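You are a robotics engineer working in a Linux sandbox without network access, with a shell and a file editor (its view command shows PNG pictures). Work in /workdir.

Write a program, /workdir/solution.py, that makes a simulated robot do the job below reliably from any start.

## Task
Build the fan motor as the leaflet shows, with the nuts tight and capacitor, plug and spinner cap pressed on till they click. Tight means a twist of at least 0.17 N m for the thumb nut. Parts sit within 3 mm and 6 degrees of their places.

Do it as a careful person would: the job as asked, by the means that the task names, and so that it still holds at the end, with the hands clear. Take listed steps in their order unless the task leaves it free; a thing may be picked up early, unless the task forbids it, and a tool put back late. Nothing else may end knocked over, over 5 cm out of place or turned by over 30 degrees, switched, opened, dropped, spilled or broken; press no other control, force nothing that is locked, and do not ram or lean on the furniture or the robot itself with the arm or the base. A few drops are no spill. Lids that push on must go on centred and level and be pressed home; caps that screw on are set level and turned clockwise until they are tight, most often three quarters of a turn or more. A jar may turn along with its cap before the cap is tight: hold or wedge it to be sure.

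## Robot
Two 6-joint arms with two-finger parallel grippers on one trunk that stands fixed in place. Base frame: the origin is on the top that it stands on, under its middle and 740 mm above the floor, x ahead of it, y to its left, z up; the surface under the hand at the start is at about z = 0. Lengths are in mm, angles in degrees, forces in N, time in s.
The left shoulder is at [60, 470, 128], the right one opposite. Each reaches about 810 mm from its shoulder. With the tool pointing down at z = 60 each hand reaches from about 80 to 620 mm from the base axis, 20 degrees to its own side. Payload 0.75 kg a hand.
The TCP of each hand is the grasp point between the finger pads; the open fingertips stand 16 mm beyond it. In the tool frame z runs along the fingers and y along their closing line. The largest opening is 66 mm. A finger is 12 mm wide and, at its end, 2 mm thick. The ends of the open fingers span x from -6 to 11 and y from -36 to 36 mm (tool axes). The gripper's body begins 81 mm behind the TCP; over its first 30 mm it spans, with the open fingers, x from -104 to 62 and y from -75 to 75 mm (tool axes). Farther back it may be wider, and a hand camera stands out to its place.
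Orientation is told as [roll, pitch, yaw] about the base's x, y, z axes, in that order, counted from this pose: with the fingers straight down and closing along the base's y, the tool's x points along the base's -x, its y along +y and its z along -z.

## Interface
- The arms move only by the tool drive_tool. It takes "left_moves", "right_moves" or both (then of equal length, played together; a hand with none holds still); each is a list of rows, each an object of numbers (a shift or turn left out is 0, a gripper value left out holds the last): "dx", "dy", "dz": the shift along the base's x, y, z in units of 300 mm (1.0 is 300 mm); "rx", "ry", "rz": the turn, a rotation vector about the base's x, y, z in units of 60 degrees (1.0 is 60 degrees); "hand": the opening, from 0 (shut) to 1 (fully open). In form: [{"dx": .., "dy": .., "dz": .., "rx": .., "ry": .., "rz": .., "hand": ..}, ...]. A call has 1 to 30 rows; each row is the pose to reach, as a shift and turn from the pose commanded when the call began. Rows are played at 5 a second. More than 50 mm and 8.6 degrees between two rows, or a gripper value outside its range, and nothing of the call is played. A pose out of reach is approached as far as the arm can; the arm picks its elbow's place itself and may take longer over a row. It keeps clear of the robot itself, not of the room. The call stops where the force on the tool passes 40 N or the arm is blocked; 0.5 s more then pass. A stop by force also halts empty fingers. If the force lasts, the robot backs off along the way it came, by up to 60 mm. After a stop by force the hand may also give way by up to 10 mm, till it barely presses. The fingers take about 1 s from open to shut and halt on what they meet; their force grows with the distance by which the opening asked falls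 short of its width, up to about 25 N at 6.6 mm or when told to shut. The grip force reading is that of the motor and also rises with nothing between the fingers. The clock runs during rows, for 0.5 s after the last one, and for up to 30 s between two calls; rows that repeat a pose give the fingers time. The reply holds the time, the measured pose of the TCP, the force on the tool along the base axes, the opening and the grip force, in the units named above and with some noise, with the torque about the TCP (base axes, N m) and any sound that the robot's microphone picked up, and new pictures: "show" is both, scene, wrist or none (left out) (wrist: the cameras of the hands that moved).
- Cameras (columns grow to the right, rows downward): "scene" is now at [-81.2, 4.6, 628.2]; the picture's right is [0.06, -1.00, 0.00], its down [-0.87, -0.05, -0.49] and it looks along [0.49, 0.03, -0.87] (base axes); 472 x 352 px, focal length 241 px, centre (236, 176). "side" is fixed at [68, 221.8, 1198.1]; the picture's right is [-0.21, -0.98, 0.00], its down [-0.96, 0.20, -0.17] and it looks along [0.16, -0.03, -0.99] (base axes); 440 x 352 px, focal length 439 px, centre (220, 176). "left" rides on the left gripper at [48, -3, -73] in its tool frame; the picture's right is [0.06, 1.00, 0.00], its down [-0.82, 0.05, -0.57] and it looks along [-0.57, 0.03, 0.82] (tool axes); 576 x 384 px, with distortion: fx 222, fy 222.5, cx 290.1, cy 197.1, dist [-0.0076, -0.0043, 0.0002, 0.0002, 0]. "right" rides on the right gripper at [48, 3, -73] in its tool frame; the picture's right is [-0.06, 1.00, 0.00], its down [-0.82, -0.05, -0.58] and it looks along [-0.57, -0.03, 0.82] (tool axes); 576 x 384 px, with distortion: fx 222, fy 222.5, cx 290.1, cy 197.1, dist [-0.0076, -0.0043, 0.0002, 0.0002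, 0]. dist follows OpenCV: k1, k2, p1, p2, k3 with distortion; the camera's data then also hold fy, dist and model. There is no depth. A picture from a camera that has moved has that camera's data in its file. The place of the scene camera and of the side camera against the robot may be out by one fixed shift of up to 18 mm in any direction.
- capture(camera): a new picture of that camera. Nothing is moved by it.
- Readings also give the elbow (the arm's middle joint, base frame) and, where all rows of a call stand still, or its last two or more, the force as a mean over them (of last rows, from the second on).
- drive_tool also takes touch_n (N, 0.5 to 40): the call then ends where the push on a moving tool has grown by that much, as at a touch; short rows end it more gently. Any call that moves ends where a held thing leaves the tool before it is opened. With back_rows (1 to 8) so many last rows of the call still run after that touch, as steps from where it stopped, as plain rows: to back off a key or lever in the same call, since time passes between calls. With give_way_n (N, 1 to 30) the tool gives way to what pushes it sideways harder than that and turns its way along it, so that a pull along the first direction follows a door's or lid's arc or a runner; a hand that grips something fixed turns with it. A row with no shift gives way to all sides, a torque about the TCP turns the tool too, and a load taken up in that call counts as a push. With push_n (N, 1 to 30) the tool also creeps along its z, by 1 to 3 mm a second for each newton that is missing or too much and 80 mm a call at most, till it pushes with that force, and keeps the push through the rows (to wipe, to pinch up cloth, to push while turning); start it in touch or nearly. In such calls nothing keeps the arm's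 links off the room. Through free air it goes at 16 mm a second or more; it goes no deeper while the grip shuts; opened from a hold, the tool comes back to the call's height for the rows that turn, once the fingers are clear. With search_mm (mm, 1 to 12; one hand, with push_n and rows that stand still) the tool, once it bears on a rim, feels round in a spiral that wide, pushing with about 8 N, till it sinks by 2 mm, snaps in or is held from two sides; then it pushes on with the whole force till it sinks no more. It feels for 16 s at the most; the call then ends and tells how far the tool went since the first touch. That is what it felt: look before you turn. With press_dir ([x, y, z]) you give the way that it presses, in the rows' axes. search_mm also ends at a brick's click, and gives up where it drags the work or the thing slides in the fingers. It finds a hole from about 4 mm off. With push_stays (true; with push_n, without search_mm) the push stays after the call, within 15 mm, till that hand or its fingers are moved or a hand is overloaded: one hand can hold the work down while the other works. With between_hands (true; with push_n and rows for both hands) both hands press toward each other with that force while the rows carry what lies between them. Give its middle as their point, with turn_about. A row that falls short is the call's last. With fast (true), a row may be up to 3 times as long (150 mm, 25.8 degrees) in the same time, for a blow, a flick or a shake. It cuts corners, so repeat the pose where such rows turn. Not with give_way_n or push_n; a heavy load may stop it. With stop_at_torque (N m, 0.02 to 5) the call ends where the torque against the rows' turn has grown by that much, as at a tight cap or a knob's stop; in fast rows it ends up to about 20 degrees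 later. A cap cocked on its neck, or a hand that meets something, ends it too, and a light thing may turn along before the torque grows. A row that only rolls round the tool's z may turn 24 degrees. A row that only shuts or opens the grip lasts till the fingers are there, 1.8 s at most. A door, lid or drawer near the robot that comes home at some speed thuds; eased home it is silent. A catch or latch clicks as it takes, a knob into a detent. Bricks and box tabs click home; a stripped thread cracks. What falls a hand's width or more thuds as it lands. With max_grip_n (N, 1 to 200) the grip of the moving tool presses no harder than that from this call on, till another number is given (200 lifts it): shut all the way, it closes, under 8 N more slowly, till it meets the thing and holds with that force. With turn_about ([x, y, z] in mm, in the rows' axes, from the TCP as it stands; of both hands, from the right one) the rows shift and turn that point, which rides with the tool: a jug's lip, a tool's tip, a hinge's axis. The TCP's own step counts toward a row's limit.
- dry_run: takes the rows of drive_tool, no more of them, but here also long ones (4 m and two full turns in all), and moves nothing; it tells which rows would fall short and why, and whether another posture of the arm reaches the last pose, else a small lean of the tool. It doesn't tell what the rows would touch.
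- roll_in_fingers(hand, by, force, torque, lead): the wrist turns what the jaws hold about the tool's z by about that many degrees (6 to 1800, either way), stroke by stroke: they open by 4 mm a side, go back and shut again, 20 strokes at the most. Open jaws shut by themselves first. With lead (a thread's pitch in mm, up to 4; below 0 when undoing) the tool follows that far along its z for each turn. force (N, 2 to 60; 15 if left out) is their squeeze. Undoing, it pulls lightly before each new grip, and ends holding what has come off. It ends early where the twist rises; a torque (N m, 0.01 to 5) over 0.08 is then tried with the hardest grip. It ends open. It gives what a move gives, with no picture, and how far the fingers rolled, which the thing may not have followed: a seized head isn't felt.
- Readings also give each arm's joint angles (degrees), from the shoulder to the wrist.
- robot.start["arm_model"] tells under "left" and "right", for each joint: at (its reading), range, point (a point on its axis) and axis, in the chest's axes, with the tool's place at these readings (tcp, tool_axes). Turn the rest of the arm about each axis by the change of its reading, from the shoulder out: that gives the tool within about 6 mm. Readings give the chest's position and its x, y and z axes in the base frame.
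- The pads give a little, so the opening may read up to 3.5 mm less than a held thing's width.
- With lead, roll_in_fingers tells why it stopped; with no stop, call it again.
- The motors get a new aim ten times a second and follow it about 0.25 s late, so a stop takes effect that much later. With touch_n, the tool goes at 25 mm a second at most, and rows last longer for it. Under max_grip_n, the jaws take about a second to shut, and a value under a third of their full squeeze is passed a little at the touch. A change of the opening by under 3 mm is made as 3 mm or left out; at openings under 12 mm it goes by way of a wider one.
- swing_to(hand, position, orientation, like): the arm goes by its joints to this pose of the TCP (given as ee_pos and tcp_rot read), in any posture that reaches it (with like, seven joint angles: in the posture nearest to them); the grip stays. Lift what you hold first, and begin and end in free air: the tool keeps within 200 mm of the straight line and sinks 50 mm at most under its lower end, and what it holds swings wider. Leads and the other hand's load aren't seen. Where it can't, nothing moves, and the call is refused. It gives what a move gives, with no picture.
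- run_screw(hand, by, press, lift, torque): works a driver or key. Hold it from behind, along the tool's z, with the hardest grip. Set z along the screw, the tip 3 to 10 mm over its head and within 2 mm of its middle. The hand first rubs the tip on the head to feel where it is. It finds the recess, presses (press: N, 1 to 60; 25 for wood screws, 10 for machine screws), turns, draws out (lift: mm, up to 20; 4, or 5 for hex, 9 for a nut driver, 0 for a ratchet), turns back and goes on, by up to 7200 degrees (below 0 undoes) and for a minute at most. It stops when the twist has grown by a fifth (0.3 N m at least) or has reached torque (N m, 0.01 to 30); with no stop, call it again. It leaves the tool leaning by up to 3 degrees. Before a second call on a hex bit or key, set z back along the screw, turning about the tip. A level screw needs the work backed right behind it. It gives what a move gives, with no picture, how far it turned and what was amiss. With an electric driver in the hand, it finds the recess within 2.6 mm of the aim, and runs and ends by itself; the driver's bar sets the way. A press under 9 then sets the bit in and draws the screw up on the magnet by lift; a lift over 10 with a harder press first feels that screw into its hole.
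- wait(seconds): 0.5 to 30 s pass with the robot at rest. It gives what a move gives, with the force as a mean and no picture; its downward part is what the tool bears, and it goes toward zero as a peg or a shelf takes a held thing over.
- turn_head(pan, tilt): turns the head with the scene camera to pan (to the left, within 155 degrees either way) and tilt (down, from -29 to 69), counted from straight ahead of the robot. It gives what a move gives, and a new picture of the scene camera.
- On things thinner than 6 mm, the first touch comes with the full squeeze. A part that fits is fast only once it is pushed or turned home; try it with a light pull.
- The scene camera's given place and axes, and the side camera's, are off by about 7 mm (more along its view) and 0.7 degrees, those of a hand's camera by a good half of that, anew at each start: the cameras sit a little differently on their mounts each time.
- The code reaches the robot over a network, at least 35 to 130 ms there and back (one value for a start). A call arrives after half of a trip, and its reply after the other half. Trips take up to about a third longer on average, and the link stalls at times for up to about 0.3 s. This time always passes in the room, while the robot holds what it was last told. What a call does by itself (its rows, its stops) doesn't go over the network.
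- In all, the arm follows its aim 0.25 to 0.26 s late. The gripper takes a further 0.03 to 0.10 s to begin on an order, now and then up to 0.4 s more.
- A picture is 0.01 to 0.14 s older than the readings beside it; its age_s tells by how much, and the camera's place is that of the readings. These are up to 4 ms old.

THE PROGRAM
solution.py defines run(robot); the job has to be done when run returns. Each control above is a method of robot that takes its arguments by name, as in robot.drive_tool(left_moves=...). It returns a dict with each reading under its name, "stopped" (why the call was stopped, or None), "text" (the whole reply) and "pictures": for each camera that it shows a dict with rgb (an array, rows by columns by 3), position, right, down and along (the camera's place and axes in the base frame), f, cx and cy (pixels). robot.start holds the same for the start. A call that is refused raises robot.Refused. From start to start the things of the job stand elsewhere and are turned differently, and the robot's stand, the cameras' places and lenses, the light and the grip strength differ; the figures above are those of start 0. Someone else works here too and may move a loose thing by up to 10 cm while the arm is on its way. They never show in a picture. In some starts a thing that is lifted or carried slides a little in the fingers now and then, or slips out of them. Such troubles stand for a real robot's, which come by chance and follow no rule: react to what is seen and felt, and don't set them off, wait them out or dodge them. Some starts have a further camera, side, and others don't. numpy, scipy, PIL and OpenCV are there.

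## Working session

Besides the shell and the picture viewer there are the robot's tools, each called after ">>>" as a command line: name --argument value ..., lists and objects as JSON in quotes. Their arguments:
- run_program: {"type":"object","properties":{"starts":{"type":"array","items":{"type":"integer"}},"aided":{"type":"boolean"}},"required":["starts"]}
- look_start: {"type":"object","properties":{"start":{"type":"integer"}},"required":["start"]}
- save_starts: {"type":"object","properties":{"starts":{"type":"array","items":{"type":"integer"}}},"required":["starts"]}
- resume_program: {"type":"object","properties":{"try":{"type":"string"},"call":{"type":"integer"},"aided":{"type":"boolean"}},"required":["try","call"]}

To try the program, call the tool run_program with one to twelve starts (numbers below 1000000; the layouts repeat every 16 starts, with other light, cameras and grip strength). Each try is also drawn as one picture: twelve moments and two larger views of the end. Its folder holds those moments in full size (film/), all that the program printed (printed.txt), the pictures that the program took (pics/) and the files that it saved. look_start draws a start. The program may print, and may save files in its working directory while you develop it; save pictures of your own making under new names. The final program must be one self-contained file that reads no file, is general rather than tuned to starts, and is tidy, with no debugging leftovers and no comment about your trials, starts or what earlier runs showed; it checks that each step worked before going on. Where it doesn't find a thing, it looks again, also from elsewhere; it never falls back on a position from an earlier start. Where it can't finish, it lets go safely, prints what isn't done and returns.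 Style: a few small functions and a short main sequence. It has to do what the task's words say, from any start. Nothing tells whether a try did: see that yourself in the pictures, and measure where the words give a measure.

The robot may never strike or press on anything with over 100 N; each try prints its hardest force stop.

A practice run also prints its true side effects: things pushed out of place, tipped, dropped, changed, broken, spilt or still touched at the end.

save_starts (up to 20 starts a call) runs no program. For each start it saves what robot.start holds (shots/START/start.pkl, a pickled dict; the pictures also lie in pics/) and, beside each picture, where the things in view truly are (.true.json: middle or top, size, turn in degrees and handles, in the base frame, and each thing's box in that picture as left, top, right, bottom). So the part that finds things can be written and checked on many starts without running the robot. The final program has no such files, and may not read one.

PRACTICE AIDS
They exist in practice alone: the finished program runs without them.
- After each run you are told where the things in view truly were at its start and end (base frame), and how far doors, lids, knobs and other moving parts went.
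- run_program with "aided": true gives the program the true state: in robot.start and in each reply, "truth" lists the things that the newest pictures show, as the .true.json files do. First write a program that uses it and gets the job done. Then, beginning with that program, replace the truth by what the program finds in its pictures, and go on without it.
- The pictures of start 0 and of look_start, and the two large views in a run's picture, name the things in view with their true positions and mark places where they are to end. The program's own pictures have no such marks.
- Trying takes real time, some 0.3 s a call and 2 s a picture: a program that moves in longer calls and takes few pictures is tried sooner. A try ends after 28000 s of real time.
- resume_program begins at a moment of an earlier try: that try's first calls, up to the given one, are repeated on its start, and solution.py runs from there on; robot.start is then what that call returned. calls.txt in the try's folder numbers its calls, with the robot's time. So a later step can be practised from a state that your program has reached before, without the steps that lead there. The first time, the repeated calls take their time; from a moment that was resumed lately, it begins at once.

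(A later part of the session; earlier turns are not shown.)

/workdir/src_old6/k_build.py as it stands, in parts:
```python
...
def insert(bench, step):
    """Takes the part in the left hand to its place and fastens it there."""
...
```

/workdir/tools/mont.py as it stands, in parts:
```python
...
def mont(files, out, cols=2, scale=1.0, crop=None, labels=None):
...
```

>>> run_program --starts '[128,133,134,135,137,139,140,141,145,146,158,159]'

```text
start 128: the program ran to its end; ended at 2344 s after 974 calls; force stops 0; side effects: none; picture: runs/026_start128/film.png
truly, at the start (base frame, mm): motor bearing middle [335.0, -163.0, 17.0], turned -141.0 degrees; stator yoke middle [187.0, 283.0, 13.0], turned 146.0 degrees; red wound pole middle [444.0, 149.0, 26.0], turned -32.0 degrees; yellow wound pole middle [318.0, -324.0, 26.0], turned -176.0 degrees; red wound pole middle [172.0, -84.0, 26.0], turned -23.0 degrees; yellow wound pole middle [159.0, 16.0, 26.0], turned 40.0 degrees; rotor middle [487.0, -215.0, 71.0], turned 118.0 degrees; brass spacer middle [252.0, 72.0, 17.0], turned 73.0 degrees; motor bearing middle [415.0, 72.0, 5.0], turned 11.0 degrees; front end shield middle [401.0, 283.0, 19.0], turned 63.0 degrees; drive collar middle [480.0, -298.0, 5.0], turned -21.0 degrees; fan impeller middle [407.0, 558.0, 13.0], turned 11.0 degrees; thumb nut middle [171.0, 77.0, 8.0], turned 36.0 degrees; thumb nut middle [249.0, 137.0, 18.0], turned 157.0 degrees; thumb nut middle [138.0, 135.0, 8.0], turned -25.0 degrees; thumb nut middle [203.0, 134.0, 8.0], turned 96.0 degrees
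truly, at the end (base frame, mm): motor bearing middle [318.0, 130.0, 89.0], turned -120.0 degrees; stator yoke middle [317.0, 130.0, 53.0], turned 180.0 degrees; red wound pole middle [318.0, 163.0, 54.0], turned 90.0 degrees; yellow wound pole middle [350.0, 130.0, 54.0], turned 0.0 degrees; red wound pole middle [317.0, 97.0, 54.0], turned -90.0 degrees; yellow wound pole middle [285.0, 130.0, 54.0], turned 180.0 degrees; rotor middle [318.0, 130.0, 95.0], turned -162.0 degrees; motor bearing middle [318.0, 130.0, 29.0], turned -7.0 degrees; front end shield middle [317.0, 130.0, 85.0], turned 0.0 degrees; drive collar middle [318.0, 130.0, 122.0], turned 39.0 degrees; fan impeller middle [312.0, 119.0, 140.0], turned -120.0 degrees; thumb nut middle [360.0, 172.0, 104.0], turned 32.0 degrees; thumb nut middle [360.0, 88.0, 104.0], turned -88.0 degrees; thumb nut middle [276.0, 172.0, 104.0], turned 22.0 degrees; thumb nut middle [276.0, 88.0, 104.0], turned 7.0 degrees; fan capacitor middle [318.0, 45.0, 39.0], turned 89.0 degrees
Mishap: the red pole slipped out of the fingers.
Mishap: the yellow pole slipped out of the fingers.
Mishap: the yellow pole lies another way round.
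Mishap: the fingers missed the rotor.
Mishap: the fingers missed the capacitor.
The motor is built.

start 133: the program ran to its end; ended at 2232 s after 974 calls; force stops 0; side effects: none; picture: runs/026_start133/film.png
truly, at the start (base frame, mm): motor bearing middle [389.0, 261.0, 15.0], turned 169.0 degrees; stator yoke middle [122.0, 252.0, 13.0], turned -79.0 degrees; red wound pole middle [179.0, 148.0, 26.0], turned 102.0 degrees; yellow wound pole middle [457.0, -164.0, 26.0], turned 45.0 degrees; red wound pole middle [378.0, -203.0, 26.0], turned 93.0 degrees; yellow wound pole middle [308.0, -194.0, 26.0], turned -80.0 degrees; rotor middle [424.0, 39.0, 83.0], turned 104.0 degrees; brass spacer middle [429.0, 119.0, 7.0], turned 102.0 degrees; motor bearing middle [319.0, 81.0, 17.0], turned 66.0 degrees; front end shield middle [334.0, 429.0, 19.0], turned -87.0 degrees; drive collar middle [211.0, 110.0, 11.0], turned -176.0 degrees; fan impeller middle [332.0, 623.0, 13.0], turned -93.0 degrees; thumb nut middle [143.0, 24.0, 8.0], turned 54.0 degrees; thumb nut middle [286.0, -94.0, 20.0], turned -45.0 degrees; thumb nut middle [138.0, -64.0, 8.0], turned -2.0 degrees; thumb nut middle [447.0, -105.0, 8.0], turned -11.0 degrees
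truly, at the end (base frame, mm): motor bearing middle [317.0, 230.0, 89.0], turned 169.0 degrees; stator yoke middle [318.0, 230.0, 53.0], turned 0.0 degrees; red wound pole middle [318.0, 262.0, 54.0], turned 90.0 degrees; red wound pole middle [318.0, 197.0, 54.0], turned -90.0 degrees; yellow wound pole middle [285.0, 229.0, 54.0], turned -180.0 degrees; rotor middle [317.0, 230.0, 95.0], turned 119.0 degrees; brass spacer middle [317.0, 230.0, 77.0], turned 96.0 degrees; motor bearing middle [317.0, 230.0, 29.0], turned 65.0 degrees; front end shield middle [317.0, 230.0, 85.0], turned -90.0 degrees; drive collar middle [317.0, 230.0, 122.0], turned -129.0 degrees; fan impeller middle [311.0, 219.0, 140.0], turned -119.0 degrees; thumb nut middle [360.0, 272.0, 104.0], turned 35.0 degrees; thumb nut middle [276.0, 188.0, 104.0], turned -158.0 degrees; thumb nut middle [276.0, 272.0, 104.0], turned 51.0 degrees; thumb nut middle [360.0, 188.0, 104.0], turned 83.0 degrees; fan capacitor middle [318.0, 145.0, 39.0], turned -91.0 degrees
Mishap: the capacitor lies another way round.
Mishap: the capacitor lies another way round.
The motor is built.

start 134: the program ran to its end; ended at 2392 s after 999 calls; force stops 0; side effects: none; picture: runs/026_start134/film.png
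truly, at the start (base frame, mm): motor bearing middle [226.0, 159.0, 5.0], turned 136.0 degrees; stator yoke middle [236.0, 325.0, 13.0], turned -143.0 degrees; red wound pole middle [501.0, -124.0, 26.0], turned -40.0 degrees; yellow wound pole middle [390.0, 31.0, 26.0], turned 53.0 degrees; red wound pole middle [357.0, -204.0, 38.0], turned -100.0 degrees; yellow wound pole middle [258.0, -93.0, 38.0], turned 3.0 degrees; rotor middle [426.0, -319.0, 71.0], turned -75.0 degrees; brass spacer middle [456.0, -150.0, 7.0], turned -79.0 degrees; motor bearing middle [411.0, 212.0, 5.0], turned 179.0 degrees; front end shield middle [386.0, 341.0, 19.0], turned -80.0 degrees; drive collar middle [81.0, -157.0, 5.0], turned 119.0 degrees; fan impeller middle [357.0, 550.0, 13.0], turned -16.0 degrees; thumb nut middle [377.0, -97.0, 20.0], turned 114.0 degrees; thumb nut middle [161.0, -37.0, 8.0], turned 101.0 degrees; thumb nut middle [281.0, -282.0, 20.0], turned 119.0 degrees; thumb nut middle [424.0, 99.0, 8.0], turned 45.0 degrees
truly, at the end (base frame, mm): motor bearing middle [318.0, 130.0, 89.0], turned 125.0 degrees; stator yoke middle [318.0, 130.0, 53.0], turned -180.0 degrees; red wound pole middle [318.0, 98.0, 54.0], turned -90.0 degrees; yellow wound pole middle [351.0, 130.0, 54.0], turned 0.0 degrees; red wound pole middle [318.0, 163.0, 54.0], turned 90.0 degrees; yellow wound pole middle [285.0, 130.0, 54.0], turned 180.0 degrees; rotor middle [318.0, 130.0, 95.0], turned -36.0 degrees; brass spacer middle [318.0, 130.0, 77.0], turned 76.0 degrees; front end shield middle [318.0, 130.0, 85.0], turned -90.0 degrees; drive collar middle [318.0, 130.0, 122.0], turned 142.0 degrees; fan impeller middle [312.0, 119.0, 140.0], turned -119.0 degrees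; thumb nut middle [276.0, 172.0, 104.0], turned -164.0 degrees; thumb nut middle [276.0, 88.0, 104.0], turned -112.0 degrees; thumb nut middle [360.0, 172.0, 104.0], turned 119.0 degrees; thumb nut middle [360.0, 88.0, 104.0], turned 62.0 degrees; fan capacitor middle [318.0, 45.0, 40.0], turned -90.0 degrees
Mishap: the rotor slipped out of the fingers.
Mishap: the thumb nut slipped out of the fingers.
The motor is built.

start 135: the program ran to its end; ended at 2361 s after 1032 calls; force stops 0; side effects: none; picture: runs/026_start135/film.png
truly, at the start (base frame, mm): motor bearing middle [186.0, 153.0, 5.0], turned -165.0 degrees; stator yoke middle [189.0, 313.0, 13.0], turned 5.0 degrees; red wound pole middle [176.0, -234.0, 26.0], turned 148.0 degrees; yellow wound pole middle [241.0, -126.0, 38.0], turned -90.0 degrees; red wound pole middle [264.0, 33.0, 26.0], turned 80.0 degrees; yellow wound pole middle [317.0, -219.0, 38.0], turned -127.0 degrees; rotor middle [110.0, -28.0, 21.0], turned -85.0 degrees; brass spacer middle [142.0, -134.0, 7.0], turned -139.0 degrees; motor bearing middle [232.0, -196.0, 17.0], turned 42.0 degrees; front end shield middle [351.0, 312.0, 19.0], turned 36.0 degrees; drive collar middle [228.0, 172.0, 11.0], turned -92.0 degrees; fan impeller middle [351.0, 557.0, 13.0], turned 132.0 degrees; thumb nut middle [166.0, 94.0, 8.0], turned -40.0 degrees; thumb nut middle [359.0, -136.0, 20.0], turned 61.0 degrees; thumb nut middle [432.0, -326.0, 8.0], turned 171.0 degrees; thumb nut middle [450.0, -25.0, 8.0], turned -56.0 degrees
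truly, at the end (base frame, mm): motor bearing middle [318.0, 130.0, 29.0], turned -130.0 degrees; stator yoke middle [318.0, 131.0, 53.0], turned 0.0 degrees; red wound pole middle [318.0, 98.0, 54.0], turned -90.0 degrees; yellow wound pole middle [350.0, 131.0, 54.0], turned 0.0 degrees; red wound pole middle [317.0, 163.0, 54.0], turned 90.0 degrees; yellow wound pole middle [285.0, 130.0, 54.0], turned -180.0 degrees; rotor middle [318.0, 130.0, 95.0], turned -109.0 degrees; motor bearing middle [317.0, 131.0, 89.0], turned 48.0 degrees; front end shield middle [318.0, 131.0, 85.0], turned 0.0 degrees; drive collar middle [318.0, 130.0, 122.0], turned -148.0 degrees; fan impeller middle [311.0, 142.0, 140.0], turned 120.0 degrees; thumb nut middle [360.0, 172.0, 104.0], turned -2.0 degrees; thumb nut middle [276.0, 172.0, 104.0], turned 85.0 degrees; thumb nut middle [360.0, 88.0, 104.0], turned -144.0 degrees; thumb nut middle [276.0, 88.0, 104.0], turned 20.0 degrees; fan capacitor middle [318.0, 45.0, 39.0], turned -91.0 degrees
The motor is built.

start 137: the program ran to its end; ended at 2203 s after 952 calls; force stops 0; side effects: none; picture: runs/026_start137/film.png
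truly, at the start (base frame, mm): motor bearing middle [136.0, 124.0, 5.0], turned -156.0 degrees; stator yoke middle [231.0, 319.0, 13.0], turned -96.0 degrees; red wound pole middle [175.0, -20.0, 38.0], turned 104.0 degrees; yellow wound pole middle [148.0, 75.0, 26.0], turned -1.0 degrees; red wound pole middle [411.0, 169.0, 26.0], turned 40.0 degrees; yellow wound pole middle [107.0, -286.0, 14.0], turned -112.0 degrees; rotor middle [98.0, -164.0, 71.0], turned 27.0 degrees; brass spacer middle [256.0, 101.0, 17.0], turned 51.0 degrees; motor bearing middle [206.0, 105.0, 5.0], turned 8.0 degrees; front end shield middle [371.0, 311.0, 19.0], turned -78.0 degrees; drive collar middle [453.0, -239.0, 5.0], turned -58.0 degrees; fan impeller middle [265.0, 537.0, 13.0], turned -118.0 degrees; thumb nut middle [491.0, -138.0, 8.0], turned 125.0 degrees; thumb nut middle [291.0, -89.0, 20.0], turned 122.0 degrees; thumb nut middle [357.0, -336.0, 8.0], turned -167.0 degrees; thumb nut middle [343.0, -235.0, 20.0], turned 152.0 degrees
truly, at the end (base frame, mm): motor bearing middle [318.0, 130.0, 29.0], turned -154.0 degrees; stator yoke middle [318.0, 129.0, 53.0], turned -90.0 degrees; red wound pole middle [318.0, 162.0, 54.0], turned 90.0 degrees; yellow wound pole middle [350.0, 129.0, 54.0], turned 0.0 degrees; yellow wound pole middle [285.0, 130.0, 54.0], turned -180.0 degrees; rotor middle [317.0, 130.0, 95.0], turned 1.0 degrees; brass spacer middle [317.0, 130.0, 77.0], turned 92.0 degrees; motor bearing middle [318.0, 130.0, 89.0], turned 2.0 degrees; front end shield middle [318.0, 130.0, 85.0], turned -90.0 degrees; drive collar middle [317.0, 130.0, 122.0], turned -4.0 degrees; fan impeller middle [311.0, 119.0, 140.0], turned -119.0 degrees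; thumb nut middle [360.0, 88.0, 104.0], turned 180.0 degrees; thumb nut middle [360.0, 172.0, 104.0], turned 156.0 degrees; thumb nut middle [276.0, 172.0, 104.0], turned -61.0 degrees; thumb nut middle [276.0, 88.0, 104.0], turned 135.0 degrees; fan capacitor middle [318.0, 45.0, 40.0], turned -90.0 degrees
The motor is built.

start 139: the program ran to its end; ended at 2160 s after 894 calls; force stops 0; side effects: none; picture: runs/026_start139/film.png
truly, at the start (base frame, mm): motor bearing middle [338.0, -182.0, 17.0], turned 2.0 degrees; stator yoke middle [221.0, 330.0, 13.0], turned -123.0 degrees; red wound pole middle [463.0, -255.0, 26.0], turned -110.0 degrees; yellow wound pole middle [210.0, -78.0, 26.0], turned -172.0 degrees; red wound pole middle [229.0, -8.0, 26.0], turned 77.0 degrees; yellow wound pole middle [214.0, 75.0, 26.0], turned -89.0 degrees; rotor middle [131.0, -191.0, 21.0], turned 93.0 degrees; brass spacer middle [463.0, 100.0, 7.0], turned 108.0 degrees; motor bearing middle [376.0, -266.0, 5.0], turned 48.0 degrees; front end shield middle [443.0, 313.0, 19.0], turned 83.0 degrees; drive collar middle [179.0, 201.0, 5.0], turned 11.0 degrees; fan impeller middle [381.0, 532.0, 13.0], turned -11.0 degrees; thumb nut middle [342.0, -90.0, 20.0], turned -87.0 degrees; thumb nut middle [245.0, 216.0, 8.0], turned -64.0 degrees; thumb nut middle [195.0, -125.0, 8.0], turned 100.0 degrees; thumb nut middle [424.0, -140.0, 20.0], turned 105.0 degrees
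truly, at the end (base frame, mm): motor bearing middle [367.0, 181.0, 89.0], turned 30.0 degrees; stator yoke middle [367.0, 180.0, 53.0], turned 0.0 degrees; red wound pole middle [367.0, 147.0, 54.0], turned -90.0 degrees; yellow wound pole middle [335.0, 180.0, 54.0], turned 180.0 degrees; red wound pole middle [367.0, 213.0, 54.0], turned 90.0 degrees; yellow wound pole middle [400.0, 180.0, 54.0], turned 0.0 degrees; rotor middle [368.0, 180.0, 95.0], turned -84.0 degrees; brass spacer middle [368.0, 181.0, 77.0], turned 88.0 degrees; motor bearing middle [368.0, 180.0, 29.0], turned 76.0 degrees; front end shield middle [368.0, 181.0, 85.0], turned 90.0 degrees; drive collar middle [367.0, 180.0, 122.0], turned -1.0 degrees; fan impeller middle [361.0, 169.0, 140.0], turned -120.0 degrees; thumb nut middle [326.0, 138.0, 104.0], turned -69.0 degrees; thumb nut middle [410.0, 222.0, 104.0], turned -40.0 degrees; thumb nut middle [326.0, 222.0, 104.0], turned 127.0 degrees; thumb nut middle [410.0, 138.0, 104.0], turned 57.0 degrees
The motor is built.

start 140: the program ran to its end; ended at 2358 s after 1144 calls; force stops 0; side effects: none; picture: runs/026_start140/film.png
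truly, at the start (base frame, mm): motor bearing middle [441.0, 128.0, 5.0], turned -25.0 degrees; stator yoke middle [119.0, 278.0, 13.0], turned -16.0 degrees; red wound pole middle [215.0, 49.0, 26.0], turned 168.0 degrees; yellow wound pole middle [200.0, -123.0, 38.0], turned 39.0 degrees; red wound pole middle [134.0, -186.0, 14.0], turned -118.0 degrees; yellow wound pole middle [366.0, 33.0, 26.0], turned 18.0 degrees; rotor middle [457.0, -126.0, 71.0], turned 69.0 degrees; brass spacer middle [161.0, 163.0, 7.0], turned -125.0 degrees; motor bearing middle [344.0, -138.0, 17.0], turned 91.0 degrees; front end shield middle [409.0, 302.0, 19.0], turned -70.0 degrees; drive collar middle [418.0, -76.0, 17.0], turned -88.0 degrees; fan impeller middle [411.0, 524.0, 13.0], turned 53.0 degrees; thumb nut middle [268.0, 275.0, 8.0], turned 99.0 degrees; thumb nut middle [135.0, 22.0, 8.0], turned -94.0 degrees; thumb nut middle [132.0, -158.0, 8.0], turned 77.0 degrees; thumb nut middle [339.0, -285.0, 20.0], turned 96.0 degrees
truly, at the end (base frame, mm): stator yoke middle [318.0, 130.0, 53.0], turned 0.0 degrees; red wound pole middle [318.0, 163.0, 54.0], turned 90.0 degrees; yellow wound pole middle [285.0, 130.0, 54.0], turned 180.0 degrees; red wound pole middle [318.0, 98.0, 54.0], turned -90.0 degrees; yellow wound pole middle [351.0, 131.0, 54.0], turned 0.0 degrees; rotor middle [318.0, 130.0, 95.0], turned 101.0 degrees; brass spacer middle [317.0, 130.0, 77.0], turned -100.0 degrees; motor bearing middle [318.0, 130.0, 89.0], turned 74.0 degrees; front end shield middle [318.0, 130.0, 85.0], turned -90.0 degrees; drive collar middle [418.0, -76.0, 17.0], turned -88.0 degrees; fan impeller middle [411.0, 524.0, 13.0], turned 53.0 degrees; thumb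 nut middle [276.0, 172.0, 104.0], turned 76.0 degrees; thumb nut middle [360.0, 172.0, 104.0], turned -55.0 degrees; thumb nut middle [360.0, 88.0, 104.0], turned 40.0 degrees; thumb nut middle [276.0, 88.0, 104.0], turned 69.0 degrees; fan capacitor middle [472.0, 47.0, 8.0], turned 13.0 degrees
Mishap: the thumb nut does not sit fast in its place.
Mishap: the hand has no room to take the thumb nut.
Mishap: the thumb nut lies another way round.
Mishap: the hand has no room to take the thumb nut.
Mishap: the thumb nut does not sit fast in its place.
Mishap: the thumb nut does not sit fast in its place.
Mishap: the thumb nut does not sit fast in its place.
Mishap: the thumb nut does not sit fast in its place.
Mishap: the thumb nut does not sit fast in its place.
Stopped, as the thumb nut does not sit fast in its place. Not fitted: thumb nut, plug, capacitor, drive collar, impeller, spinner cap

start 141: the program ran to its end; ended at 2163 s after 919 calls; force stops 0; side effects: none; picture: runs/026_start141/film.png
truly, at the start (base frame, mm): motor bearing middle [262.0, -206.0, 17.0], turned 76.0 degrees; stator yoke middle [123.0, 304.0, 13.0], turned -92.0 degrees; red wound pole middle [137.0, -22.0, 26.0], turned -89.0 degrees; yellow wound pole middle [435.0, -95.0, 38.0], turned -32.0 degrees; red wound pole middle [346.0, -181.0, 38.0], turned 93.0 degrees; yellow wound pole middle [342.0, -8.0, 38.0], turned -93.0 degrees; rotor middle [493.0, -267.0, 71.0], turned 34.0 degrees; brass spacer middle [367.0, -235.0, 19.0], turned 38.0 degrees; motor bearing middle [190.0, 130.0, 5.0], turned 53.0 degrees; front end shield middle [403.0, 333.0, 19.0], turned 86.0 degrees; drive collar middle [97.0, -163.0, 5.0], turned 113.0 degrees; fan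 impeller middle [481.0, 534.0, 13.0], turned 94.0 degrees; thumb nut middle [461.0, 122.0, 8.0], turned 25.0 degrees; thumb nut middle [166.0, -70.0, 8.0], turned -82.0 degrees; thumb nut middle [233.0, -292.0, 8.0], turned 10.0 degrees; thumb nut middle [286.0, -296.0, 8.0], turned 171.0 degrees
truly, at the end (base frame, mm): motor bearing middle [318.0, 130.0, 89.0], turned 14.0 degrees; stator yoke middle [318.0, 130.0, 53.0], turned -91.0 degrees; red wound pole middle [318.0, 163.0, 54.0], turned 90.0 degrees; yellow wound pole middle [285.0, 131.0, 54.0], turned 180.0 degrees; red wound pole middle [318.0, 98.0, 54.0], turned -91.0 degrees; yellow wound pole middle [351.0, 130.0, 54.0], turned 0.0 degrees; rotor middle [318.0, 130.0, 95.0], turned 81.0 degrees; brass spacer middle [318.0, 130.0, 77.0], turned 124.0 degrees; motor bearing middle [319.0, 130.0, 29.0], turned 28.0 degrees; front end shield middle [318.0, 131.0, 85.0], turned 90.0 degrees; drive collar middle [318.0, 130.0, 122.0], turned 153.0 degrees; fan impeller middle [331.0, 130.0, 140.0], turned 0.0 degrees; thumb nut middle [276.0, 172.0, 104.0], turned -102.0 degrees; thumb nut middle [360.0, 172.0, 104.0], turned -99.0 degrees; thumb nut middle [360.0, 88.0, 104.0], turned -54.0 degrees; thumb nut middle [276.0, 88.0, 104.0], turned -144.0 degrees
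Mishap: the yellow pole slipped out of the fingers.
The motor is built.

start 145: the program ran to its end; ended at 2259 s after 953 calls; force stops 0; side effects: none; picture: runs/026_start145/film.png
truly, at the start (base frame, mm): motor bearing middle [453.0, 52.0, 5.0], turned -93.0 degrees; stator yoke middle [159.0, 297.0, 13.0], turned -92.0 degrees; red wound pole middle [313.0, -189.0, 38.0], turned -152.0 degrees; yellow wound pole middle [450.0, -309.0, 26.0], turned 37.0 degrees; red wound pole middle [240.0, -20.0, 38.0], turned 100.0 degrees; yellow wound pole middle [162.0, -23.0, 26.0], turned 40.0 degrees; rotor middle [280.0, -322.0, 71.0], turned 124.0 degrees; brass spacer middle [381.0, -109.0, 19.0], turned 175.0 degrees; motor bearing middle [407.0, 155.0, 10.0], turned -31.0 degrees; front end shield middle [401.0, 288.0, 19.0], turned 72.0 degrees; drive collar middle [332.0, 17.0, 5.0], turned -173.0 degrees; fan impeller middle [341.0, 508.0, 13.0], turned -12.0 degrees; thumb nut middle [463.0, -95.0, 8.0], turned 78.0 degrees; thumb nut middle [160.0, 125.0, 8.0], turned 56.0 degrees; thumb nut middle [186.0, -175.0, 8.0], turned -20.0 degrees; thumb nut middle [163.0, -247.0, 8.0], turned -37.0 degrees
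truly, at the end (base frame, mm): stator yoke middle [318.0, 131.0, 53.0], turned -90.0 degrees; red wound pole middle [318.0, 98.0, 54.0], turned -90.0 degrees; yellow wound pole middle [285.0, 131.0, 54.0], turned 180.0 degrees; red wound pole middle [318.0, 163.0, 54.0], turned 90.0 degrees; yellow wound pole middle [351.0, 131.0, 54.0], turned 0.0 degrees; rotor middle [318.0, 130.0, 95.0], turned 171.0 degrees; brass spacer middle [318.0, 130.0, 77.0], turned -130.0 degrees; front end shield middle [318.0, 131.0, 85.0], turned 90.0 degrees; drive collar middle [318.0, 130.0, 122.0], turned -149.0 degrees; fan impeller middle [311.0, 119.0, 140.0], turned -120.0 degrees; thumb nut middle [360.0, 88.0, 104.0], turned -163.0 degrees; thumb nut middle [360.0, 172.0, 104.0], turned 28.0 degrees; thumb nut middle [276.0, 172.0, 104.0], turned 1.0 degrees; thumb nut middle [276.0, 88.0, 104.0], turned 20.0 degrees; fan capacitor middle [318.0, 45.0, 39.0], turned -90.0 degrees; link plug middle [318.0, 215.0, 38.0], turned 90.0 degrees
Mishap: the yellow pole slipped out of the fingers.
Mishap: the thumb nut slipped out of the fingers.
The motor is built.

start 146: the program ran to its end; ended at 2317 s after 964 calls; force stops 1, the hardest at 53 N; side effects: none; picture: runs/026_start146/film.png
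truly, at the start (base frame, mm): motor bearing middle [115.0, -12.0, 5.0], turned -37.0 degrees; stator yoke middle [80.0, 277.0, 13.0], turned -37.0 degrees; red wound pole middle [138.0, 231.0, 14.0], turned 2.0 degrees; yellow wound pole middle [254.0, -242.0, 38.0], turned -19.0 degrees; red wound pole middle [286.0, -79.0, 38.0], turned 82.0 degrees; yellow wound pole middle [358.0, -270.0, 38.0], turned -81.0 degrees; rotor middle [114.0, -253.0, 71.0], turned 136.0 degrees; brass spacer middle [385.0, 67.0, 7.0], turned -124.0 degrees; motor bearing middle [335.0, 85.0, 15.0], turned 21.0 degrees; front end shield middle [287.0, 312.0, 19.0], turned 123.0 degrees; drive collar middle [58.0, 86.0, 5.0], turned 6.0 degrees; fan impeller middle [247.0, 515.0, 13.0], turned -110.0 degrees; thumb nut middle [307.0, -228.0, 20.0], turned 79.0 degrees; thumb nut middle [339.0, -361.0, 8.0], turned 168.0 degrees; thumb nut middle [84.0, -133.0, 8.0], turned 20.0 degrees; thumb nut middle [221.0, -343.0, 10.0], turned 45.0 degrees
truly, at the end (base frame, mm): motor bearing middle [268.0, 80.0, 29.0], turned -83.0 degrees; stator yoke middle [267.0, 80.0, 53.0], turned 0.0 degrees; red wound pole middle [268.0, 47.0, 54.0], turned -90.0 degrees; yellow wound pole middle [300.0, 80.0, 54.0], turned 0.0 degrees; red wound pole middle [267.0, 113.0, 54.0], turned 90.0 degrees; yellow wound pole middle [235.0, 80.0, 54.0], turned 180.0 degrees; rotor middle [268.0, 80.0, 95.0], turned 118.0 degrees; brass spacer middle [268.0, 79.0, 77.0], turned -152.0 degrees; motor bearing middle [268.0, 80.0, 89.0], turned 0.0 degrees; front end shield middle [268.0, 80.0, 85.0], turned 90.0 degrees; drive collar middle [268.0, 80.0, 122.0], turned -78.0 degrees; fan impeller middle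 [262.0, 69.0, 140.0], turned -120.0 degrees; thumb nut middle [226.0, 122.0, 104.0], turned 129.0 degrees; thumb nut middle [226.0, 38.0, 104.0], turned -55.0 degrees; thumb nut middle [310.0, 122.0, 104.0], turned 25.0 degrees; thumb nut middle [310.0, 38.0, 104.0], turned -114.0 degrees
Mishap: the yellow pole is no longer where it was.
Mishap: the fingers missed the plug.
The motor is built.

start 158: the program ran to its end; ended at 2166 s after 928 calls; force stops 0; side effects: none; picture: runs/026_start158/film.png
truly, at the start (base frame, mm): motor bearing middle [242.0, -313.0, 12.0], turned -45.0 degrees; stator yoke middle [181.0, 287.0, 13.0], turned -152.0 degrees; red wound pole middle [147.0, -104.0, 14.0], turned -169.0 degrees; yellow wound pole middle [522.0, -279.0, 26.0], turned -33.0 degrees; red wound pole middle [203.0, -36.0, 14.0], turned -64.0 degrees; yellow wound pole middle [402.0, -56.0, 38.0], turned 155.0 degrees; rotor middle [370.0, -376.0, 71.0], turned 93.0 degrees; brass spacer middle [184.0, 59.0, 7.0], turned -173.0 degrees; motor bearing middle [255.0, 20.0, 5.0], turned -163.0 degrees; front end shield middle [486.0, 333.0, 19.0], turned 81.0 degrees; drive collar middle [392.0, -161.0, 17.0], turned -172.0 degrees; fan impeller middle [296.0, 492.0, 13.0], turned -6.0 degrees; thumb nut middle [203.0, -236.0, 8.0], turned 97.0 degrees; thumb nut middle [196.0, -175.0, 8.0], turned -93.0 degrees; thumb nut middle [182.0, 107.0, 8.0], turned 134.0 degrees; thumb nut middle [318.0, -58.0, 20.0], turned -156.0 degrees
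truly, at the end (base frame, mm): motor bearing middle [368.0, 80.0, 89.0], turned 110.0 degrees; stator yoke middle [368.0, 80.0, 53.0], turned -90.0 degrees; red wound pole middle [368.0, 113.0, 54.0], turned 90.0 degrees; yellow wound pole middle [335.0, 80.0, 54.0], turned 180.0 degrees; red wound pole middle [367.0, 47.0, 54.0], turned -90.0 degrees; yellow wound pole middle [400.0, 80.0, 54.0], turned 0.0 degrees; rotor middle [368.0, 80.0, 95.0], turned 145.0 degrees; brass spacer middle [368.0, 80.0, 77.0], turned -142.0 degrees; motor bearing middle [368.0, 80.0, 29.0], turned -130.0 degrees; front end shield middle [368.0, 80.0, 85.0], turned 90.0 degrees; drive collar middle [392.0, -161.0, 17.0], turned -172.0 degrees; fan impeller middle [296.0, 492.0, 13.0], turned -6.0 degrees; thumb nut middle [326.0, 38.0, 104.0], turned 4.0 degrees; thumb nut middle [326.0, 122.0, 104.0], turned -57.0 degrees; thumb nut middle [517.0, 139.0, 11.0], turned -51.0 degrees; thumb nut middle [410.0, 122.0, 104.0], turned 168.0 degrees
Mishap: the thumb nut does not sit fast in its place.
Mishap: the hand has no room to take the thumb nut.
Mishap: the hand has no room to take the thumb nut.
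Mishap: the hand has no room to take the thumb nut.
Mishap: the hand has no room to take the thumb nut.
Mishap: the hand has no room to take the thumb nut.
Mishap: the hand has no room to take the thumb nut.
Mishap: the hand has no room to take the thumb nut.
Mishap: the hand has no room to take the thumb nut.
Mishap: the hand has no room to take the thumb nut.
Stopped, as the hand has no room to take the thumb nut. Not fitted: thumb nut, plug, capacitor, drive collar, impeller, spinner cap

start 159: the program ran to its end; ended at 2379 s after 1004 calls; force stops 0; side effects: none; picture: runs/026_start159/film.png
truly, at the start (base frame, mm): motor bearing middle [52.0, 141.0, 5.0], turned 74.0 degrees; stator yoke middle [358.0, 409.0, 13.0], turned 113.0 degrees; red wound pole middle [462.0, 64.0, 14.0], turned -89.0 degrees; yellow wound pole middle [255.0, -235.0, 14.0], turned 65.0 degrees; red wound pole middle [311.0, -236.0, 26.0], turned -18.0 degrees; yellow wound pole middle [282.0, -123.0, 38.0], turned 65.0 degrees; rotor middle [481.0, -39.0, 71.0], turned 97.0 degrees; brass spacer middle [154.0, -21.0, 7.0], turned -170.0 degrees; motor bearing middle [580.0, -132.0, 5.0], turned 138.0 degrees; front end shield middle [106.0, 258.0, 19.0], turned -177.0 degrees; drive collar middle [245.0, 291.0, 15.0], turned 152.0 degrees; fan impeller middle [386.0, 619.0, 13.0], turned 114.0 degrees; thumb nut middle [205.0, 158.0, 8.0], turned 69.0 degrees; thumb nut middle [406.0, 231.0, 8.0], turned -171.0 degrees; thumb nut middle [214.0, 87.0, 20.0], turned -13.0 degrees; thumb nut middle [288.0, -1.0, 20.0], turned -163.0 degrees
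truly, at the end (base frame, mm): motor bearing middle [318.0, 230.0, 29.0], turned 51.0 degrees; stator yoke middle [318.0, 230.0, 53.0], turned -179.0 degrees; red wound pole middle [319.0, 197.0, 54.0], turned -90.0 degrees; yellow wound pole middle [286.0, 229.0, 54.0], turned -180.0 degrees; red wound pole middle [318.0, 263.0, 54.0], turned 90.0 degrees; yellow wound pole middle [351.0, 230.0, 54.0], turned 0.0 degrees; rotor middle [318.0, 230.0, 95.0], turned 179.0 degrees; motor bearing middle [318.0, 230.0, 89.0], turned -45.0 degrees; front end shield middle [318.0, 230.0, 85.0], turned 180.0 degrees; drive collar middle [318.0, 230.0, 122.0], turned -125.0 degrees; fan impeller middle [331.0, 230.0, 140.0], turned 0.0 degrees; thumb nut middle [276.0, 188.0, 104.0], turned 63.0 degrees; thumb nut middle [360.0, 188.0, 104.0], turned 109.0 degrees; thumb nut middle [360.0, 272.0, 104.0], turned 4.0 degrees; thumb nut middle [276.0, 272.0, 104.0], turned -143.0 degrees; fan capacitor middle [318.0, 145.0, 39.0], turned -91.0 degrees
Mishap: the hand met something on its way.
Mishap: the plug lies another way round.
Mishap: the plug lies another way round.
The motor is built.
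```

```bash
cd /workdir; python3 - <<'E'
import sys,glob,os; sys.path.insert(0,'tools')
from mont import mont
import cv2
for s,last,out in ((140,24,'view/m.png'),(158,None,'view/m2.png')):
    R=f'runs/026_start{s}/pics/'
    fs=sorted(glob.glob(R+'*.png'),key=lambda f:int(os.path.basename(f).split('_')[0]))
    print(s,[os.path.basename(f)[:-4] for f in fs[-75:]])
    if s==140: fs=fs[-30:]
    else: fs=[f for f in fs if int(os.path.basename(f).split('_')[0])>740][:30]
    mont([cv2.imread(f)[::-1,::-1] for f in fs],out,6,0.8,(120,70,450,384),[os.path.basename(f) for f in fs])
E
awk '{printf "%s:%s ", $1, $2}' runs/026_start140/calls.txt | cut -c7000-
```

```text
140 ['425_left', '427_left', '434_left', '436_left', '444_left', '446_left', '452_left', '454_left', '464_left', '530_left', '531_left', '537_left', '538_left', '544_left', '604_left', '607_right', '614_right', '616_right', '621_right', '625_left', '629_left', '630_left', '639_left', '705_left', '709_right', '715_right', '716_right', '721_right', '725_left', '730_left', '732_left', '739_left', '764_left', '765_left', '766_left', '769_left', '770_left', '772_left', '773_left', '774_left', '776_left', '777_left', '778_left', '780_left', '786_left', '788_left', '793_left', '794_left', '798_left', '800_left', '811_left', '825_left', '836_left', '847_left', '857_left', '862_left', '873_left', '884_left', '924_left', '933_left', '938_left', '956_left', '998_left', '1012_left', '1024_left', '1029_left', '1039_left', '1078_left', '1119_left', '1128_left', '1133_left', '1143_left', '1158_left', '1198_left', '1207_left']
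158 ['530_right', '537_right', '539_right', '544_right', '548_left', '556_left', '558_left', '574_left', '576_left', '582_left', '585_left', '595_left', '597_left', '604_left', '606_left', '613_left', '631_left', '632_left', '633_left', '635_left', '636_left', '638_left', '640_left', '647_left', '649_left', '657_left', '723_left', '727_right', '732_right', '734_right', '739_right', '744_left', '751_left', '753_left', '759_left', '769_left', '837_left', '841_right', '849_right', '851_right', '856_right', '860_left', '866_left', '868_left', '874_left', '944_left', '947_left', '950_left', '952_left', '954_left', '956_left', '957_left', '958_left', '959_left', '960_left', '962_left', '964_left', '965_left', '966_left', '968_left', '969_left', '970_left', '971_left', '972_left', '975_left', '976_left', '978_left', '980_left', '981_left', '982_left', '983_left', '984_left', '986_left', '988_left', '989_left']
82:1626.8 683:1629.3 684:1630.1 685:1632.5 686:1633.5 687:1634.4 688:1635.8 689:1636.5 690:1639.9 691:1641.1 692:1642.0 693:1645.6 694:1646.6 695:1647.5 696:1648.5 697:1649.9 698:1650.6 699:1654.0 700:1655.2 701:1656.1 702:1659.7 703:1660.6 704:1661.8 705:1663.0 706:1664.7 707:1668.1 708:1672.7 709:1679.0 710:1684.0 711:1685.0 712:1688.4 713:1692.9 714:1697.9 715:1703.2 716:1710.2 717:1713.2 718:1717.0 719:1722.6 720:1729.6 721:1730.5 722:1731.5 723:1733.9 724:1734.9 725:1735.8 726:1737.2 727:1739.0 728:1746.6 729:1747.5 730:1749.1 731:1749.9 732:1751.9 733:1753.3 734:1755.1 735:1759.3 736:1760.5 737:1762.7 738:1764.0 739:1765.8 740:1771.6 741:1772.8 742:1773.9 743:1774.9 744:1775.9 745:1776.8 746:1777.8 747:1779.6 748:1780.3 749:1781.9 750:1783.2 751:1784.9 752:1786.1 753:1788.5 754:1789.2 755:1791.7 756:1792.7 757:1793.6 758:1794.6 759:1795.6 760:1796.5 761:1797.9 762:1799.4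 763:1800.8 764:1802.6 765:1803.9 766:1804.9 767:1805.6 768:1807.9 769:1808.8 770:1809.9 771:1810.9 772:1811.8 773:1813.0 774:1814.2 775:1815.9 776:1817.1 777:1818.0 778:1818.8 779:1821.2 780:1822.2 781:1823.1 782:1824.1 783:1825.1 784:1826.2 785:1827.4 786:1829.2 787:1830.4 788:1831.4 789:1832.2 790:1834.8 791:1835.8 792:1836.8 793:1837.7 794:1839.2 795:1840.3 796:1842.1 797:1844.6 798:1845.4 799:1847.7 800:1849.0 801:1850.7 802:1852.1 803:1853.1 804:1853.8 805:1856.3 806:1857.3 807:1858.2 808:1859.2 809:1860.2 810:1861.4 811:1862.6 812:1864.3 813:1865.8 814:1866.7 815:1867.5 816:1869.8 817:1870.7 818:1871.7 819:1872.6 820:1873.8 821:1875.0 822:1876.7 823:1877.8 824:1878.8 825:1879.5 826:1882.5 827:1883.5 828:1884.4 829:1885.4 830:1886.3 831:1887.3 832:1888.3 833:1889.5 834:1890.2 835:1893.6 836:1894.7 837:1898.3 838:1899.6 839:1900.4 840:1903.7 841:1904.8 842:1907.0 843:1907.9 844:1908.9 845:1910.1 846:1910.8 847:1916.0 848:1917.2 849:1918.5 850:1919.5 851:1920.5 852:1921.5 853:1922.8 854:1923.6 855:1928.7 856:1930.0 857:1930.9 858:1933.3 859:1934.2 860:1935.4 861:1936.5 862:1938.4 863:1939.5 864:1940.5 865:1941.2 866:1943.7 867:1944.6 868:1945.6 869:1946.7 870:1947.9 871:1949.7 872:1951.8 873:1952.5 874:1954.7 875:1956.0 876:1957.7 877:1958.8 878:1959.8 879:1960.5 880:1962.7 881:1963.6 882:1964.6 883:1965.6 884:1966.9 885:1967.7 886:1971.0 887:1972.2 888:1975.9 889:1976.8 890:1977.8 891:1978.9 892:1980.1 893:1981.9 894:1983.0 895:1983.9 896:1984.8 897:1987.4 898:1988.3 899:1989.3 900:1990.3 901:1991.6 902:1992.4 903:1995.8 904:1996.9 905:2000.5 906:2001.8 907:2002.6 908:2006.0 909:2007.2 910:2010.8 911:2011.8 912:2012.9 913:2013.7 914:2016.6 915:2017.8 916:2019.6 917:2020.5 918:2021.5 919:2022.5 920:2023.6 921:2024.6 922:2029.8 923:2031.1 924:2032.1 925:2033.3 926:2034.3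 927:2035.5 928:2036.2 929:2041.4 930:2042.6 931:2043.5 932:2045.9 933:2047.4 934:2048.6 935:2050.3 936:2051.5 937:2052.4 938:2053.2 939:2056.2 940:2057.1 941:2058.1 942:2059.0 943:2060.0 944:2061.0 945:2062.1 946:2063.7 947:2064.9 948:2066.7 949:2067.8 950:2068.7 951:2069.5 952:2072.3 953:2073.2 954:2074.2 955:2075.2 956:2076.1 957:2077.2 958:2078.3 959:2080.1 960:2082.4 961:2083.2 962:2085.6 963:2086.8 964:2088.6 965:2089.7 966:2090.7 967:2091.4 968:2093.7 969:2094.6 970:2095.6 971:2096.6 972:2097.7 973:2098.9 974:2100.7 975:2101.8 976:2102.7 977:2103.6 978:2105.9 979:2106.8 980:2107.8 981:2109.0 982:2110.2 983:2111.3 984:2112.1 985:2115.4 986:2116.6 987:2120.2 988:2121.3 989:2122.1 990:2124.7 991:2125.9 992:2127.7 993:2128.7 994:2129.7 995:2130.6 996:2131.8 997:2132.5 998:2137.7 999:2138.9 1000:2140.0 1001:2141.0 1002:2142.0 1003:2143.2 1004:2143.9 1005:2149.1 1006:2150.2 1007:2151.2 1008:2153.6 1009:2154.6 1010:2155.5 1011:2157.2 1012:2158.4 1013:2160.2 1014:2161.3 1015:2162.3 1016:2163.1 1017:2166.0 1018:2167.0 1019:2167.9 1020:2168.9 1021:2169.9 1022:2171.0 1023:2172.0 1024:2173.4 1025:2174.1 1026:2177.5 1027:2178.7 1028:2182.3 1029:2183.7 1030:2184.5 1031:2186.3 1032:2187.4 1033:2188.4 1034:2189.4 1035:2190.3 1036:2191.3 1037:2192.5 1038:2193.2 1039:2198.4 1040:2199.6 1041:2200.7 1042:2201.7 1043:2202.7 1044:2203.8 1045:2204.6 1046:2209.8 1047:2211.0 1048:2211.9 1049:2214.3 1050:2215.3 1051:2216.4 1052:2217.6 1053:2219.4 1054:2220.8 1055:2221.8 1056:2222.6 1057:2225.6 1058:2226.6 1059:2227.5 1060:2228.7 1061:2229.8 1062:2231.6 1063:2234.0 1064:2234.7 1065:2236.9 1066:2238.2 1067:2240.0 1068:2241.6 1069:2242.6 1070:2243.4 1071:2245.5 1072:2246.5 1073:2247.4 1074:2248.4 1075:2249.6 1076:2250.9 1077:2252.7 1078:2253.9 1079:2254.8 1080:2255.6 1081:2258.3 1082:2259.3 1083:2260.3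 1084:2261.4 1085:2262.2 1086:2265.6 1087:2266.7 1088:2270.4 1089:2271.3 1090:2272.5 1091:2273.7 1092:2275.4 1093:2276.7 1094:2277.7 1095:2278.4 1096:2280.7 1097:2281.7 1098:2282.6 1099:2283.8 1100:2285.1 1101:2285.9 1102:2289.2 1103:2290.4 1104:2294.0 1105:2294.9 1106:2296.3 1107:2297.1 1108:2300.5 1109:2302.0 1110:2304.2 1111:2305.2 1112:2306.1 1113:2307.1 1114:2308.3 1115:2309.1 1116:2314.2 1117:2315.4 1118:2316.3 1119:2317.3 1120:2318.7 1121:2320.0 1122:2320.8 1123:2326.0 1124:2327.1 1125:2328.2 1126:2330.6 1127:2331.5 1128:2332.5 1129:2333.7 1130:2335.0 1131:2336.8 1132:2338.0 1133:2338.9 1134:2339.7 1135:2342.4 1136:2343.4 1137:2344.3 1138:2345.5 1139:2347.1 1140:2348.8 1141:2354.3 1142:2358.3 
```

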